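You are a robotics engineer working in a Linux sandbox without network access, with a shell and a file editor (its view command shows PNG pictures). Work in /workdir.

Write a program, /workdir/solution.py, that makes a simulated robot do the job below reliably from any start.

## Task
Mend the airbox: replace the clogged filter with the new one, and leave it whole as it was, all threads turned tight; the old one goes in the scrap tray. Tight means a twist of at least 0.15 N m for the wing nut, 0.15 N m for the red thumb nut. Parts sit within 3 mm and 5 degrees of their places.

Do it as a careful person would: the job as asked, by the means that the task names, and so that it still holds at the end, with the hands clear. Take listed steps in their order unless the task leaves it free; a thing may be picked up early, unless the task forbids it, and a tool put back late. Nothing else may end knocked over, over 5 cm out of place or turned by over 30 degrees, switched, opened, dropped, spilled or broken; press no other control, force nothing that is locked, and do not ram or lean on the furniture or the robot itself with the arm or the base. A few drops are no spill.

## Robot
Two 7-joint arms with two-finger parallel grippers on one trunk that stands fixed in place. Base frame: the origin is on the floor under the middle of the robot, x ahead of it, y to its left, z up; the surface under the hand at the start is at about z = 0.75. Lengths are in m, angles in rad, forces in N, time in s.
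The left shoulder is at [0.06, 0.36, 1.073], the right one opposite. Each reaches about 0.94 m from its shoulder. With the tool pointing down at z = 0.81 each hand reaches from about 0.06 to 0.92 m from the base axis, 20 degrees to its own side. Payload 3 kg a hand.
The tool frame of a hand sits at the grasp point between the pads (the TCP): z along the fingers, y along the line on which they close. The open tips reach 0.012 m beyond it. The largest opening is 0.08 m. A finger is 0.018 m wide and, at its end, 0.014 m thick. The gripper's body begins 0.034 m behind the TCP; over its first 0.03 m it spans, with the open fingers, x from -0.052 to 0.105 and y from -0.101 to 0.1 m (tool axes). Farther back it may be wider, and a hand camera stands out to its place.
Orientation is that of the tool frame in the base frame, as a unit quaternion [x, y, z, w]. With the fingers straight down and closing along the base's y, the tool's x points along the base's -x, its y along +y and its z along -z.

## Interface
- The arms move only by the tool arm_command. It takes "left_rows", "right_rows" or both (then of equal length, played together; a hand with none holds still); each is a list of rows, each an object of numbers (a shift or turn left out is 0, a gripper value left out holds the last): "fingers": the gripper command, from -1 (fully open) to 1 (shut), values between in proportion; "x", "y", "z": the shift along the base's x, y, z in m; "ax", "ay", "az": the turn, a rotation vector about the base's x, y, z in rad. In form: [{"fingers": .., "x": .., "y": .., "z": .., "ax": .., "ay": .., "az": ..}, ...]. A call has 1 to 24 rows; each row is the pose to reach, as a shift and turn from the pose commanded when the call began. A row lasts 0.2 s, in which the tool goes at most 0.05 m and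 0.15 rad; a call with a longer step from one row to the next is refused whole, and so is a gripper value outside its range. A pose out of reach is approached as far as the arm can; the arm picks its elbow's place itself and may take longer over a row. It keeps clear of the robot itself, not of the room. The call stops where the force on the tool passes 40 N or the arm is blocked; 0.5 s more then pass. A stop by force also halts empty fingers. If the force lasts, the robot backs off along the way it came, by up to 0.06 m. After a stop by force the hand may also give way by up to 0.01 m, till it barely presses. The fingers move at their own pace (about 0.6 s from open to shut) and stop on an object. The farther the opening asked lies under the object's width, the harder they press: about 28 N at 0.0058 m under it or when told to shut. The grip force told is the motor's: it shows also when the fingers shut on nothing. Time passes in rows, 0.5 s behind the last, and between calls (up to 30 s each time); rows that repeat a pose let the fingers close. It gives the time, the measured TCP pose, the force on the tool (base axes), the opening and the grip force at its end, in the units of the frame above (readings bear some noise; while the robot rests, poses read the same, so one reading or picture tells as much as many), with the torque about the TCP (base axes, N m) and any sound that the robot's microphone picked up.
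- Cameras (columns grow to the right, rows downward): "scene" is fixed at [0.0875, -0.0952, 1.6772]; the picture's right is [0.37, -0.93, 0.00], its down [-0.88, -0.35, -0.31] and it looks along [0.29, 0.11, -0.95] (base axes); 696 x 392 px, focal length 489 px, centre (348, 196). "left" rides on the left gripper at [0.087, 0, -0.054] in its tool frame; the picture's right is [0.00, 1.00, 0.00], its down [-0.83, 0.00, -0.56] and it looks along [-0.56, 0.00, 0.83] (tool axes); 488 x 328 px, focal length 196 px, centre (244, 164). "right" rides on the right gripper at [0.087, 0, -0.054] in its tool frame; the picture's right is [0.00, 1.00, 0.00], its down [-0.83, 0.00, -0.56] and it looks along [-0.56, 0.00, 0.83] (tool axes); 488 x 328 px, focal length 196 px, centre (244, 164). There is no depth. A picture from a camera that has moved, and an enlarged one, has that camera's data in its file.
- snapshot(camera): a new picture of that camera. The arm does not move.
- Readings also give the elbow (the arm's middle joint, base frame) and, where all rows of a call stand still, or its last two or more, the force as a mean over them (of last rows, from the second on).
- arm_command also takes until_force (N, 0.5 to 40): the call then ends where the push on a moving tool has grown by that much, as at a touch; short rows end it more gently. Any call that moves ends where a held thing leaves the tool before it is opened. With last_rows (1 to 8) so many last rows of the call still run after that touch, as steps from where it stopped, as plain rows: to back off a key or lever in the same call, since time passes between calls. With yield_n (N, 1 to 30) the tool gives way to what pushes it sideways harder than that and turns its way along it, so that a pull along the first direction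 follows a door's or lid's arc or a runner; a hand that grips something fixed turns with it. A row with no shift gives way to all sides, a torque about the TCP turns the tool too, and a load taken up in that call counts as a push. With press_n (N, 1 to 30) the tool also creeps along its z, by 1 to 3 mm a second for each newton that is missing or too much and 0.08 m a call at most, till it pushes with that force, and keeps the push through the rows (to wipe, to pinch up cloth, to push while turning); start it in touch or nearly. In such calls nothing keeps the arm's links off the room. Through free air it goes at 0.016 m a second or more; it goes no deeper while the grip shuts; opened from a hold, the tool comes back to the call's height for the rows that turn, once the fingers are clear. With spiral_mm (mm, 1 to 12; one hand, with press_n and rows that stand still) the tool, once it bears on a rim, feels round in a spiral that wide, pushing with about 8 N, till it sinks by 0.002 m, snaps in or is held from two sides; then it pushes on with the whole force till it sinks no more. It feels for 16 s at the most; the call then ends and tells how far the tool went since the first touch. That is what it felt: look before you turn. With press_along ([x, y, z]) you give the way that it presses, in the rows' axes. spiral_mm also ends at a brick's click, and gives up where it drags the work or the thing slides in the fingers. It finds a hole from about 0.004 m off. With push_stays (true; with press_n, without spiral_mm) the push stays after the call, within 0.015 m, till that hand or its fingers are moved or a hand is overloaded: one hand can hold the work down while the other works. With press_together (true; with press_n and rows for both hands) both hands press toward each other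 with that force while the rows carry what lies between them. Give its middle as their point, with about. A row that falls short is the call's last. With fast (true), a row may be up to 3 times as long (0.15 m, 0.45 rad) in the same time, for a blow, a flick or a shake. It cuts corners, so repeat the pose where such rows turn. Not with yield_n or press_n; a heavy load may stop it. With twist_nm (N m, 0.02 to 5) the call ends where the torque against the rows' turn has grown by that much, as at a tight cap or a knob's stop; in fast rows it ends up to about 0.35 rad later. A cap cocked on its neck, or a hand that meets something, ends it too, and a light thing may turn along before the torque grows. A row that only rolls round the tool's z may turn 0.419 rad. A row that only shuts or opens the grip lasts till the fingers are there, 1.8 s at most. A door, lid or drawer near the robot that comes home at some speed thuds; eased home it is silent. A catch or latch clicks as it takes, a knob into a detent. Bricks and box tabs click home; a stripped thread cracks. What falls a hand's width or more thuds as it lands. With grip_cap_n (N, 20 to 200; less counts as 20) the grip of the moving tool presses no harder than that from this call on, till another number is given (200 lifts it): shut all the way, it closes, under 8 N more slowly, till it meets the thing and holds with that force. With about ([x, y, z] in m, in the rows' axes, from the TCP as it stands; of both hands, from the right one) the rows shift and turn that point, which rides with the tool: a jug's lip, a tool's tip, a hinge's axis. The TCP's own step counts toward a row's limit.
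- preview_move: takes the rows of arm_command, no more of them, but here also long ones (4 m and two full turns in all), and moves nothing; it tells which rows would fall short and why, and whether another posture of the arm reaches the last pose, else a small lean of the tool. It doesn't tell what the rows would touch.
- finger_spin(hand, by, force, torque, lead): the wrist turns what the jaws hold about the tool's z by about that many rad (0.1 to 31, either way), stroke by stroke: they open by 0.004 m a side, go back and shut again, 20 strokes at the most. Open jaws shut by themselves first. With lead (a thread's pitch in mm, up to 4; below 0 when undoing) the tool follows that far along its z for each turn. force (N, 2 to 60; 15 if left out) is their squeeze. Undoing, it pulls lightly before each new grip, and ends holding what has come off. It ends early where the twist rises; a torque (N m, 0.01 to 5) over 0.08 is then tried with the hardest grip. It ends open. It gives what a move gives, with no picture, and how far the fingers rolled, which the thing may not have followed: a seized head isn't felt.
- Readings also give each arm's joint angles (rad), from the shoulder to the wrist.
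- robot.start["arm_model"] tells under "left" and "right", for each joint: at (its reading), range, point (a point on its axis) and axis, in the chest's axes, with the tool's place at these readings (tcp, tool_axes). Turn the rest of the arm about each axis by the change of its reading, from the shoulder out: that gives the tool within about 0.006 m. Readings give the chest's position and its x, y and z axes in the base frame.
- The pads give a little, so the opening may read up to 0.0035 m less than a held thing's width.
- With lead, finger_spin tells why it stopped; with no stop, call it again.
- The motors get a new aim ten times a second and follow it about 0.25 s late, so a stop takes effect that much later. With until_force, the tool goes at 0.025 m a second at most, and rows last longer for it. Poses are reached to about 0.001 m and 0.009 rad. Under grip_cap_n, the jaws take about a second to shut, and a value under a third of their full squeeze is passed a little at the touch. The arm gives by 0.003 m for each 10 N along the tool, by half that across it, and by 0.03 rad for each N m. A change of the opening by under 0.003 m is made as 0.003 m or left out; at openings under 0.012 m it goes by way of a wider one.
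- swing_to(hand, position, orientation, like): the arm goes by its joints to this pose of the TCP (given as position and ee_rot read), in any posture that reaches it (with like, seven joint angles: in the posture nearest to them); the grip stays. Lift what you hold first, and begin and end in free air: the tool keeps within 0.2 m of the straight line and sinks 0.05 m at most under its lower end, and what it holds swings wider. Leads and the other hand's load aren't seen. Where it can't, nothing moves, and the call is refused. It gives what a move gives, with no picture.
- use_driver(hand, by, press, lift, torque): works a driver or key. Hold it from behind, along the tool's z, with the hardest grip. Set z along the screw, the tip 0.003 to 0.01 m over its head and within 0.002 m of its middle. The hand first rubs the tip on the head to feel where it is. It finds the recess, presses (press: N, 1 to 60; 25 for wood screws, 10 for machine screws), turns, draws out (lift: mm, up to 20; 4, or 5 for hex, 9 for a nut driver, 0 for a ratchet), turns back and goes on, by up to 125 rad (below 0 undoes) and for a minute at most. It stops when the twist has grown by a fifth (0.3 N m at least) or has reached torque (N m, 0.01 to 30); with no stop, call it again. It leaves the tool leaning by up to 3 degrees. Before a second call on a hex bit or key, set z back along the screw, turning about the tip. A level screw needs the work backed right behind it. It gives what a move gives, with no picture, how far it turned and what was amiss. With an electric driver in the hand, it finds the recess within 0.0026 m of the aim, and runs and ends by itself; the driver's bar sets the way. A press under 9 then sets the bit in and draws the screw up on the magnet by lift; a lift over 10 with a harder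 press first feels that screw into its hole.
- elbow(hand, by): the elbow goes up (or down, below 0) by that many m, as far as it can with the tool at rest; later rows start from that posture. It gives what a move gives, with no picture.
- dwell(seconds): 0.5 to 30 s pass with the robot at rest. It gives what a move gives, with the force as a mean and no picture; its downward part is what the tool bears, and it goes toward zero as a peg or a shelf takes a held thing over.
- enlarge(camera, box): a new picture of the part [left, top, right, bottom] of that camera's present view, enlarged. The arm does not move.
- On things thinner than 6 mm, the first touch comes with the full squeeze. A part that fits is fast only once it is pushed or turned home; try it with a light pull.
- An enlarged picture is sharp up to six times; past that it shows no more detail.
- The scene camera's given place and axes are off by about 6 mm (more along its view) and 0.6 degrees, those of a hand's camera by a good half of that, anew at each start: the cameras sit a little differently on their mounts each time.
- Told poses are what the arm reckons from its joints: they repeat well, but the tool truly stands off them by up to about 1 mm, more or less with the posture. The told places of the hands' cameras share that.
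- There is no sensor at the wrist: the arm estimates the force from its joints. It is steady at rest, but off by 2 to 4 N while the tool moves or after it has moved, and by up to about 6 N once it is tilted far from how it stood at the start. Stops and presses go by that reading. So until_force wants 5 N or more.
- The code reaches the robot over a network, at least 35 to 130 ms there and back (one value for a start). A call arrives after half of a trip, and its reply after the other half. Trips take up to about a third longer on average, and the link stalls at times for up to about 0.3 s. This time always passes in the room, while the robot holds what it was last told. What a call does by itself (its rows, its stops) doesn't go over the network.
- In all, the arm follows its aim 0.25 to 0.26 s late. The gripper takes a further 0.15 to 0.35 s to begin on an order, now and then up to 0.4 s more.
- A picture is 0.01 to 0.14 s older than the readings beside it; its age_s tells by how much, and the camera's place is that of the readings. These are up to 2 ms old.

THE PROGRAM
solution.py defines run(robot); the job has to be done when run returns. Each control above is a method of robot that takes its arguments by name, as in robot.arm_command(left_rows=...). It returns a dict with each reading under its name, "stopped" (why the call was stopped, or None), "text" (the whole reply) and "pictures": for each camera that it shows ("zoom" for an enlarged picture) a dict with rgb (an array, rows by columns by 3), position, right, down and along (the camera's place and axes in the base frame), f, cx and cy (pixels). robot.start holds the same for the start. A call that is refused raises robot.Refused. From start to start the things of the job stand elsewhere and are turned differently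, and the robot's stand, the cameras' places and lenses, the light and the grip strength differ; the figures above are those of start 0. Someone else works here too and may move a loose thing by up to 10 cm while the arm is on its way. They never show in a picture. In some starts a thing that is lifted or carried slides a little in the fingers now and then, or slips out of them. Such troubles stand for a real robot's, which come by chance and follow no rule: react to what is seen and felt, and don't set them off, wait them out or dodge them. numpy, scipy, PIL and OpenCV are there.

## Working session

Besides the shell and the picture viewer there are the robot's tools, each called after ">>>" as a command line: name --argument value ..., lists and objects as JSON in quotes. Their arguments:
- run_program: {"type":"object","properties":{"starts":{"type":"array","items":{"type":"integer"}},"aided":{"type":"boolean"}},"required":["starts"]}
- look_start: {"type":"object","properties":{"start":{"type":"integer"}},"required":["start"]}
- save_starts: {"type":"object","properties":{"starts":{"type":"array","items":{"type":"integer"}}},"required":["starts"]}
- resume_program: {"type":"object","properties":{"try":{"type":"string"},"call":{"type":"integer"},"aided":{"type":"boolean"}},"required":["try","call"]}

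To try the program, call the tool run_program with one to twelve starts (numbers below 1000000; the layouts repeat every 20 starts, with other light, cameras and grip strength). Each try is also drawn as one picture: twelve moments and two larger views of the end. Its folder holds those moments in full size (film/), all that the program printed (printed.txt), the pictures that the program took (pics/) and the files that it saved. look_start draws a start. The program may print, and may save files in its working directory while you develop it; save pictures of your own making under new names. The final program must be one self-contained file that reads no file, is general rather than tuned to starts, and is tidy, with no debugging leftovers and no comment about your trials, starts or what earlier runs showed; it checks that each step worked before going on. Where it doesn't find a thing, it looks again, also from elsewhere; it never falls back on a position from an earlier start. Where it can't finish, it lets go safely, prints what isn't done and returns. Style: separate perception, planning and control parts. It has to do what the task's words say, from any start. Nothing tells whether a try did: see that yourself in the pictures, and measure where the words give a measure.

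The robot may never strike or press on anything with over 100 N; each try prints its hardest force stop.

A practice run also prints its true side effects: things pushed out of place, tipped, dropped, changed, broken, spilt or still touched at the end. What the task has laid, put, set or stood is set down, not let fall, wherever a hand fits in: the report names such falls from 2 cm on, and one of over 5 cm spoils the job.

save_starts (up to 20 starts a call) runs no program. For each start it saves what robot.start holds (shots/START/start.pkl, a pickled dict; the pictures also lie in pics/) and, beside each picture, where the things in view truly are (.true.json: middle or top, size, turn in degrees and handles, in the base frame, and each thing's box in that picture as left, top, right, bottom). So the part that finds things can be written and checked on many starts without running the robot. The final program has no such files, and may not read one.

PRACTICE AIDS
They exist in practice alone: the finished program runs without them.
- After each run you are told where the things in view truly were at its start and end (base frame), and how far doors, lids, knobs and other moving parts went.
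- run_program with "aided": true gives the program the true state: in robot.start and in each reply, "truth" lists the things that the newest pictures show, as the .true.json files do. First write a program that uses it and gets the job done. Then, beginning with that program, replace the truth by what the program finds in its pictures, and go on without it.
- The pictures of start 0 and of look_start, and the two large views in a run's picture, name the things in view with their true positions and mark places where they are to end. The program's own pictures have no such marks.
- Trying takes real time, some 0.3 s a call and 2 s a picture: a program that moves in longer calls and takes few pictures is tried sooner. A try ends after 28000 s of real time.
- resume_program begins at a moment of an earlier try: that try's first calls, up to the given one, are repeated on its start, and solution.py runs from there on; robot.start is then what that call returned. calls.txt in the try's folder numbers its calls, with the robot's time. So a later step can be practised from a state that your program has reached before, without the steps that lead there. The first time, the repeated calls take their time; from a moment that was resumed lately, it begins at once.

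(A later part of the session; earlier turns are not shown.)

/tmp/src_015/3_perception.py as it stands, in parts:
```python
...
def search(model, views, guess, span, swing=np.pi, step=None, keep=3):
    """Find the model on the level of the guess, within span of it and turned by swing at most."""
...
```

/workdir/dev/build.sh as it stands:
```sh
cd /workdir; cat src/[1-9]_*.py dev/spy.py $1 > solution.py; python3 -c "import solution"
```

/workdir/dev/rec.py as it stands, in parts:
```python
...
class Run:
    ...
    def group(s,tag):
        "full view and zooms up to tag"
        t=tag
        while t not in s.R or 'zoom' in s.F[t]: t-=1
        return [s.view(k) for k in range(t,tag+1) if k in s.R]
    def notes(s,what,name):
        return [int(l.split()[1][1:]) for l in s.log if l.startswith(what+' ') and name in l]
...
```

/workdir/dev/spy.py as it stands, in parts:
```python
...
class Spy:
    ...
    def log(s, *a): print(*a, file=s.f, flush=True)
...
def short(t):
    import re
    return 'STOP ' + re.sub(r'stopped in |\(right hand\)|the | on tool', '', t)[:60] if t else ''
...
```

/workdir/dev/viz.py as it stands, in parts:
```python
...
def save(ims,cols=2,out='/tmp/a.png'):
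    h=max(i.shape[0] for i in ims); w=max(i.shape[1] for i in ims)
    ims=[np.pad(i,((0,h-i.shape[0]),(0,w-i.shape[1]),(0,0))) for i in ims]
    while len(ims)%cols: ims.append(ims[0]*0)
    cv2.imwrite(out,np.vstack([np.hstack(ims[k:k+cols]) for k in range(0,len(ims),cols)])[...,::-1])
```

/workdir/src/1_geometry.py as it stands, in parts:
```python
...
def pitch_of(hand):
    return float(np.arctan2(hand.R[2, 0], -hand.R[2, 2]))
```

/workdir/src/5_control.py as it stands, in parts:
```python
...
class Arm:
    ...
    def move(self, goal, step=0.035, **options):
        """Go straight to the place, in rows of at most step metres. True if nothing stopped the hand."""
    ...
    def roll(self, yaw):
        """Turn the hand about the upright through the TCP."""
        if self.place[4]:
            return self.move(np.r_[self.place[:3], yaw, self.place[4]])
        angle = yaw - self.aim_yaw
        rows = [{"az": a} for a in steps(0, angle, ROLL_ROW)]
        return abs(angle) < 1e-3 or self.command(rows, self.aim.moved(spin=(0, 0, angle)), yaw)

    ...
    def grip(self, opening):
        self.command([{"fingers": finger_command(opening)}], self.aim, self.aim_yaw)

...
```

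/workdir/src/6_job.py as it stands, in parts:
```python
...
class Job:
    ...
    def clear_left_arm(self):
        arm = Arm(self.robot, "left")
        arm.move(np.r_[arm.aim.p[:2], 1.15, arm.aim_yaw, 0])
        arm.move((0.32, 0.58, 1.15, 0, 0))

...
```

View /workdir/runs/023_start32/film.png

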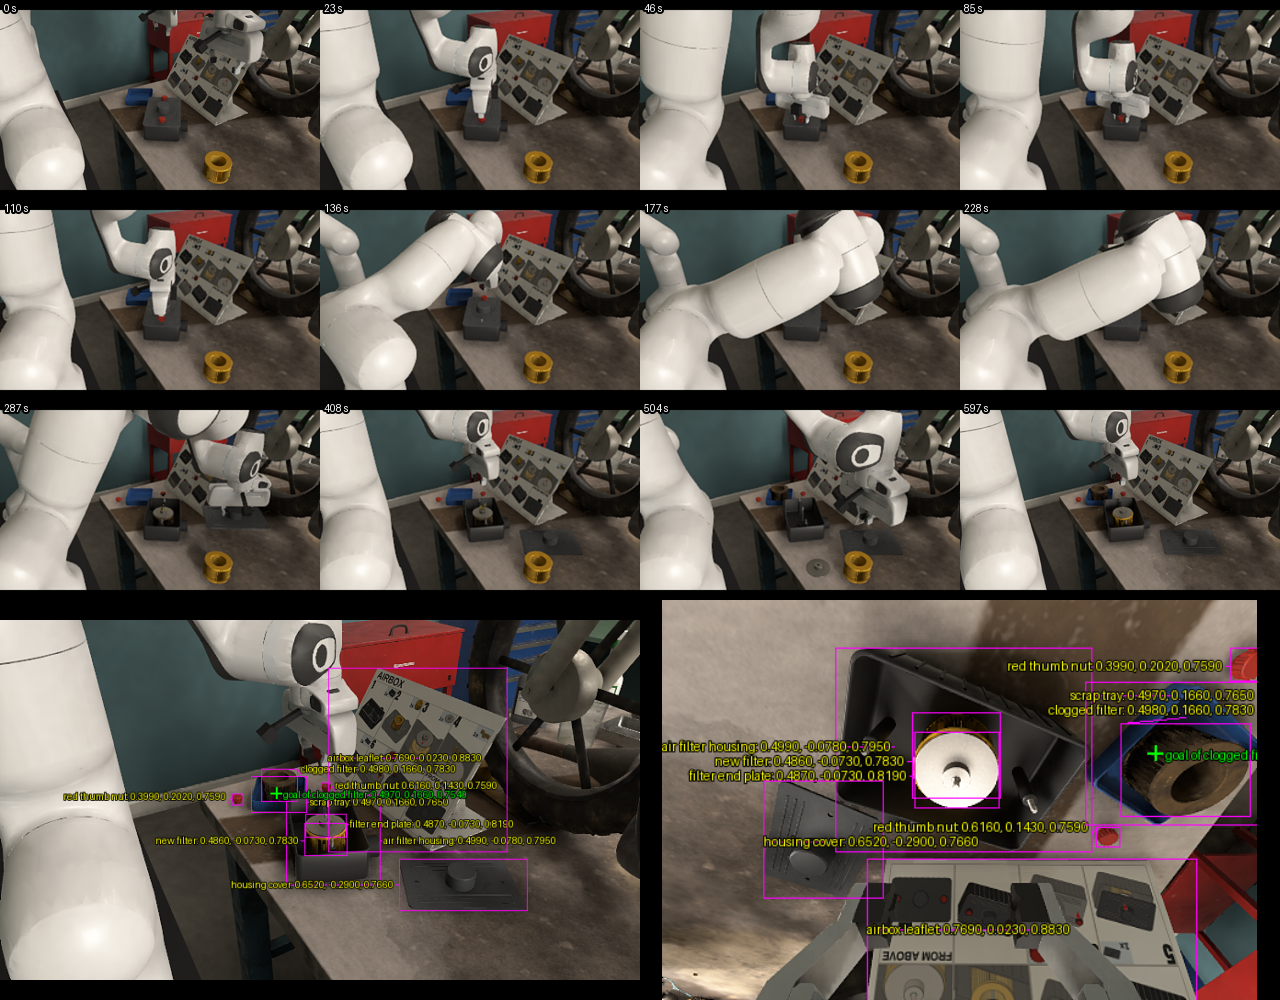

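```bash
cd /workdir && grep -h straightened runs/023_*/log.txt | awk '{print $3,$4,$5,$6}' | tr -d '[' | awk '{printf "%s,%s,%s ", $1,$2,$3}' | cut -c1-900; cat > dev/x2.py <<'E'


def _x2(self):
    self.clear_left_arm(); arm = self.arm
    for yaw, pitches in ((-np.pi / 2, (0, 0.4, 0.6, 0.75, 0.9, 1.05, 1.2)), (np.pi / 2, (-0.3, -0.45, -0.6, -0.8))):
        arm.move((0.385, -0.19, 0.95, arm.aim_yaw, 0)); arm.roll(yaw); arm.grip(0.036)
        for pitch in pitches:
            arm.move((0.385, -0.19, 0.86, yaw, pitch))
            arm.move((0.385, -0.19, 0.80, yaw, pitch), until_force=7, step=0.005) and arm.move((0.385, -0.19, 0.755, yaw, pitch), until_force=7, step=0.002)
            z = arm.pose.p[2] - 0.75
            print(pitch, f'z {z * 1000:.1f} model {max(0.012 * np.cos(pitch) + 0.009 * abs(np.sin(pitch)), -0.034 * np.cos(pitch) + (0.052 if pitch > 0 else -0.105) * np.sin(pitch)) * 1000:.1f}', arm.joints, f'{arm.yaw:.2f} {pitch_of(arm.pose):.2f}', short(arm.stopped))
            arm.move((0.385, -0.19, 0.86, yaw, pitch))
Job.run = _x2
E
sh dev/build.sh dev/x2.py
```

```text
0.79,-0.03,0.1 0.53,-0.04,0.36 1.04,-0.04,-0.14 0.89,-0.03,0.09 1.15,-0.03,-0.17 1.19,-0.03,-0.22 1.23,-0.03,-0.25 1.26,-0.03,-0.29 1.33,-0.03,-0.35 0.98,-0.03,-0.01 0.74,-0.15,0.16 0.89,-0.14,0.01 0.85,-0.14,0.06 0.81,0.17,0.01 -0.33,-0.01,0.94 -0.48,-0.01,1.1 -0.12,-0.01,0.73 -0.04,-0.01,0.65 -0.26,-0.01,0.87 -0.15,-0.01,0.76 -0.5,-0.01,1.11 -0.02,-0.01,0.63 0.02,-0.01,0.6 -0.11,-0.01,0.72 -0.06,-0.01,0.68 0.4,-0.1,0.05 0.41,-0.11,0.03 0.57,-0.2,0.03 0.56,-0.2,0.03 0.55,-0.2,0.04 -0.16,-0.01,0.7 -0.19,-0.01,0.73 -0.25,-0.01,0.78 -0.18,-0.01,0.72 -0.12,-0.01,0.65 -0.16,-0.02,0.7 -0.03,-0.01,0.57 -0.14,-0.02,0.67 -0.03,-0.01,0.57 -0.02,0.02,0.69 0.09,0.02,0.59 0.02,0.02,0.65 0.46,0.01,0.21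 0.73,-0.03,0.17 0.79,-0.04,0.11 0.79,-0.04,0.11 1.12,-0.04,-0.23 0.41,0.03,0.36 0.64,0.03,0.13 0.81,0.03,-0.05 1.13,0.03,-0.36 0.43,-0.22,0.02 
```

>>> run_program --starts '[31]' --aided true

```text
start 31: the program ran to its end; ended at 118 s after 53 calls; force stops 0; side effects: none; picture: runs/024_start31/film.png
truly, at the start (base frame, m): air filter housing middle [0.482, 0.052, 0.795], turned -90.0 degrees; new filter middle [0.55, -0.203, 0.779], turned -144.0 degrees; housing cover middle [0.468, 0.051, 0.836], turned -90.0 degrees; red thumb nut middle [0.467, 0.131, 0.833], turned -90.0 degrees; red thumb nut middle [0.468, -0.029, 0.833], turned -90.0 degrees; scrap tray top [0.447, 0.28, 0.754], turned -106.0 degrees; scrap tray middle [0.447, 0.28, 0.765], turned -106.0 degrees; airbox leaflet middle [0.775, 0.01, 0.883], turned -102.0 degrees
truly, at the end (base frame, m): air filter housing middle [0.482, 0.052, 0.795], turned -90.0 degrees; new filter middle [0.55, -0.203, 0.779], turned -144.0 degrees; housing cover middle [0.468, 0.051, 0.836], turned -90.0 degrees; red thumb nut middle [0.467, 0.131, 0.833], turned -90.0 degrees; red thumb nut middle [0.468, -0.029, 0.833], turned -90.0 degrees; scrap tray top [0.447, 0.28, 0.754], turned -106.0 degrees; airbox leaflet middle [0.775, 0.01, 0.883], turned -102.0 degrees
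0 z 12.7 model 12.0 [ 0.69  0.32 -0.1   2.76  0.44  0.07  1.72] -1.57 0.00 STOP row 2 : force on tool changed by as much as was asked; comma
0.4 z 14.8 model 14.6 [ 0.7   0.32 -0.17  2.65  1.65  0.39  0.49] -1.57 0.40 STOP row 20 : force on tool changed by as much as was asked; comm
0.6 z 15.3 model 15.0 [ 0.64  0.32 -0.24  2.66  1.73  0.62  0.32] -1.57 0.60 STOP row 20 : force on tool changed by as much as was asked; comm
0.75 z 15.2 model 14.9 [ 0.56  0.35 -0.26  2.66  1.74  0.81  0.22] -1.57 0.75 STOP row 20 : force on tool changed by as much as was asked; comm
0.9 z 14.5 model 19.6 [ 0.48  0.4  -0.27  2.65  1.72  0.99  0.14] -1.57 0.91 STOP row 20 : force on tool changed by as much as was asked; comm
1.05 z 22.3 model 28.2 [ 0.41  0.44 -0.28  2.64  1.68  1.15  0.11] -1.56 1.04 STOP row 16 : force on tool changed by as much as was asked; comm
1.2 z 32.4 model 36.1 [ 0.33  0.49 -0.28  2.62  1.64  1.32  0.06] -1.57 1.20 STOP row 11 : force on tool changed by as much as was asked; comm
-0.3 z 14.3 model 14.1 [ 1.18  0.38 -0.57  2.65  1.62  0.44 -2.5 ] 1.57 -0.29 STOP row 20 : force on tool changed by as much as was asked; comm
-0.45 z 14.9 model 15.1 [ 1.18  0.39 -0.67  2.66  1.74  0.63 -2.67] 1.57 -0.46 STOP row 20 : force on tool changed by as much as was asked; comm
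-0.6 z 15.2 model 31.2 [ 1.16  0.42 -0.74  2.67  1.78  0.82 -2.79] 1.58 -0.60 STOP row 20 : force on tool changed by as much as was asked; comm
-0.8 z 33.7 model 51.6 [ 1.12  0.41 -0.81  2.7   1.77  1.04 -2.86] 1.57 -0.79 STOP row 11 : force on tool changed by as much as was asked; comm
cpu 0
```

```bash
cd /workdir && grep -E '^(sight|SLIP)' runs/023_start23/log.txt | sed -n 3,8p | cut -c1-130; grep -B6 SLIPPED runs/023_start23/log.txt | cut -c1-150; python3 - <<'E'
import sys; sys.path.insert(0,'dev')
from rec import *
r=Run('023_start23'); T=r.notes('sight','right thumb')
ims=[]
for t in T[2:4]:
    for v in r.group(t): ims.append(cv2.resize(v.rgb,(488,328)))
save(ims,2)
E
```

```text
SLIPPED c84 right thumb nut [ 0.44 -0.26  0.81] T([0.436, -0.231, 0.761], -19.0, 83) H([0.368, 0.045], -92.0)
sight c89 right thumb nut at[0.4369, -0.2312, 0.75] yaw96.6 err[ 0.93 -0.16 -2.  ] tyaw71.0 tilt83 0.6742
sight c96 right thumb nut at[0.4264, -0.239, 0.75] yaw96.6 err[-9.62 -7.99 -2.  ] tyaw71.0 tilt83 0.3200
sight c101 right thumb nut at[0.4369, -0.2303, 0.75] yaw96.6 err[ 0.9   0.65 -2.  ] tyaw71.0 tilt83 0.6500
sight c108 right thumb nut at[0.426, -0.2411, 0.75] yaw96.6 err[-10.02 -10.09  -2.  ] tyaw71.0 tilt83 0.3117
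sight c113 right thumb nut at[0.4371, -0.2306, 0.75] yaw96.6 err[ 1.13  0.38 -2.  ] tyaw71.0 tilt83 0.6548
  c78 t138 n1  p[0.288, -0.178, 0.8121] y-0.00 F[-1.3, -1.1, 0.6] Mz0.09 w0.023 g29.4 q-0.1,-1.4  
  c79 t140 n8  p[0.3682, -0.2568, 0.8119] y1.04 F[-0.9, 0.2, 0.2] Mz-0.08 w0.023 g29.9 q-0.2,-2.0  
  c80 t141 n8  p[0.4365, -0.2601, 0.8122] y1.69 F[-0.1, -0.5, 1.2] Mz0.2 w0.0 g23.2 q-0.4,-2.1 STOP row 5 : held thing left tool; commanded pose is no
  c81 t143 n0 {'seconds': 1.5} p[0.4363, -0.26, 0.8122] y1.69 F[0.3, -0.6, 0.7] Mz0.22 w0.0 g22.9 q-0.4,-2.1  
  c82 t145 n1  p[0.4363, -0.26, 0.8122] y1.69 F[0.3, -0.5, 0.7] Mz0.22 w0.0361 g0.1 q-0.4,-2.1  
  c83 t146 n4  p[0.4358, -0.2605, 0.8568] y1.69 F[-0.6, -1.8, 1.1] Mz0.03 w0.0361 g0.0 q-0.3,-1.7  
SLIPPED c84 right thumb nut [ 0.44 -0.26  0.81] T([0.436, -0.231, 0.761], -19.0, 83) H([0.368, 0.045], -92.0)
```

View /tmp/a.png

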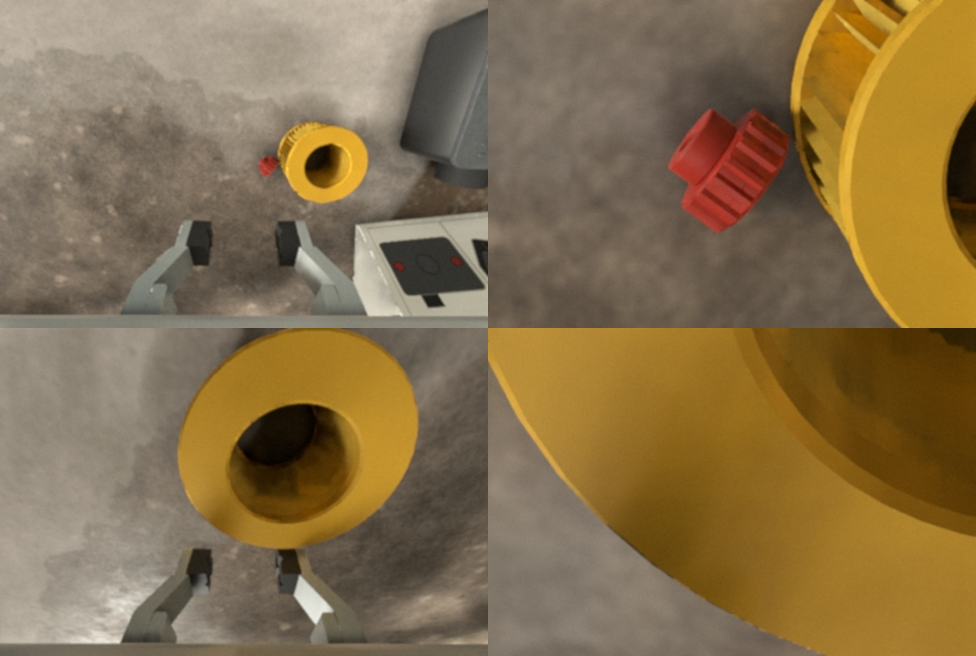

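```bash
cd /workdir && grep -E '^  c(6[0-9]|7[0-9]) |^down|^straig' runs/023_start23/log.txt | head -22 | cut -c1-175 | sed 's/F\[.*\] Mz[-0-9.]*//'; python3 - <<'E'
import glob,re,numpy as np
rows=[]
for f in glob.glob('/workdir/runs/023_*/log.txt'):
    last=None
    for l in open(f):
        m=re.search(r'n(\d+) .* p\[(.*?)\] y(\S+) .* q(\S+?),(\S+)',l)
        if m:
            p=np.array(m[2].split(','),float); q3=float(m[5]); r=np.hypot(p[0]-.06,p[1]+.36)
            if last is not None and 'like' not in l: rows.append((min(r,last[0]),abs(q3)-abs(last[1]),abs(q3),np.linalg.norm(p-last[2])))
            last=(r,q3,p)
A=np.array(rows)
for a in np.arange(.27,.75,.04):
    k=(A[:,0]>a)&(A[:,0]<a+.04)
    for name,kk in (('move',k&(A[:,3]>.02)),('roll',k&(A[:,3]<=.02))):
        if kk.any(): print(f'{a:.2f} {name} n{kk.sum()} sum{A[kk,1].sum():.1f} max{A[kk,1].max():.1f} q3max{A[kk,2].max():.1f}',end=' | ')
    print()
E
```

```text
straightened c58 [ 0.89 -0.03  0.09  2.39  0.    0.78  0.98]
  c60 t119 n3  p[0.351, -0.0336, 0.8907] y-0.04  w0.0361 g0.0 q0.0,-0.0  
  c63 t120 n1  p[0.3506, -0.0339, 0.8812] y-0.04  w0.0361 g0.1 q0.0,-0.0  
  c64 t121 n1  p[0.3504, -0.0341, 0.8676] y-0.04  w0.0361 g0.0 q0.1,-0.0  
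  c65 t122 n6 {'until_force': 8} p[0.3507, -0.034, 0.8463] y-0.04  w0.0361 g0.0 q0.1,-0.0  
  c66 t124 n1  p[0.3507, -0.0339, 0.8462] y-0.04  w0.023 g29.8 q0.1,-0.0  
  c67 t125 n2  p[0.3503, -0.034, 0.8682] y-0.04  w0.023 g30.2 q0.1,-0.0  
  c68 t126 n1  p[0.3503, -0.0343, 0.8799] y-0.04  w0.023 g29.8 q0.0,-0.0  
  c69 t128 n6  p[0.2875, -0.1779, 0.8798] y-0.00  w0.023 g30.2 q-0.5,-0.8  
  c70 t130 n3  p[0.2881, -0.1783, 0.8109] y-0.01  w0.023 g30.2 q-0.0,-1.4  
  c73 t131 n1  p[0.2883, -0.1783, 0.8092] y-0.01  w0.023 g29.6 q-0.0,-1.6  
  c74 t132 n8 {'until_force': 7} p[0.2877, -0.1785, 0.8073] y-0.01  w0.023 g30.2 q-0.0,-1.8  
down c74 right thumb nut 0.0400
  c75 t132 n1  p[0.2878, -0.1782, 0.8079] y-0.00  w0.023 g30.2 q-0.0,-1.7  
  c76 t133 n8 {'until_force': 7} p[0.2875, -0.1782, 0.807] y-0.00  w0.023 g30.2 q-0.0,-1.9  
  c77 t134 n4  p[0.2877, -0.1785, 0.8077] y-0.01  w0.023 g30.0 q-0.0,-1.8  
  c78 t138 n1  p[0.288, -0.178, 0.8121] y-0.00  w0.023 g29.4 q-0.1,-1.4  
  c79 t140 n8  p[0.3682, -0.2568, 0.8119] y1.04  w0.023 g29.9 q-0.2,-2.0  
straightened c92 [ 1.15 -0.03 -0.17  2.39 -0.01  0.78  0.99]
straightened c104 [ 1.19 -0.03 -0.22  2.39 -0.    0.79  0.98]
straightened c116 [ 1.23 -0.03 -0.25  2.39 -0.01  0.78  0.99]
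straightened c128 [ 1.26 -0.03 -0.29  2.39 -0.01  0.78  0.98]
0.27 move n59 sum8.3 max1.3 q3max2.2 | 0.27 roll n45 sum-0.2 max0.4 q3max2.1 | 
0.31 move n61 sum2.3 max0.9 q3max2.1 | 0.31 roll n45 sum-0.2 max0.2 q3max1.3 | 
0.35 move n79 sum0.1 max0.6 q3max1.7 | 0.35 roll n116 sum0.2 max0.2 q3max2.1 | 
0.39 move n146 sum3.6 max0.4 q3max1.4 | 0.39 roll n248 sum2.6 max0.6 q3max1.5 | 
0.43 move n250 sum3.0 max0.5 q3max1.3 | 0.43 roll n882 sum0.6 max0.7 q3max1.0 | 
0.47 move n213 sum2.0 max0.5 q3max1.8 | 0.47 roll n752 sum0.4 max0.7 q3max2.0 | 
0.51 move n187 sum0.6 max0.4 q3max1.5 | 0.51 roll n705 sum0.1 max0.7 q3max1.2 | 
0.55 move n71 sum0.7 max0.1 q3max1.3 | 0.55 roll n421 sum0.0 max0.8 q3max1.2 | 
0.59 move n61 sum0.2 max0.3 q3max1.3 | 0.59 roll n95 sum0.0 max0.4 q3max1.3 | 
0.63 move n44 sum0.1 max0.2 q3max1.1 | 0.63 roll n61 sum0.0 max0.6 q3max1.1 | 
0.67 move n47 sum0.2 max0.1 q3max0.9 | 0.67 roll n48 sum-0.1 max0.0 q3max0.8 | 
0.71 move n76 sum-0.1 max0.1 q3max0.7 | 0.71 roll n69 sum0.0 max0.1 q3max0.7 | 
```

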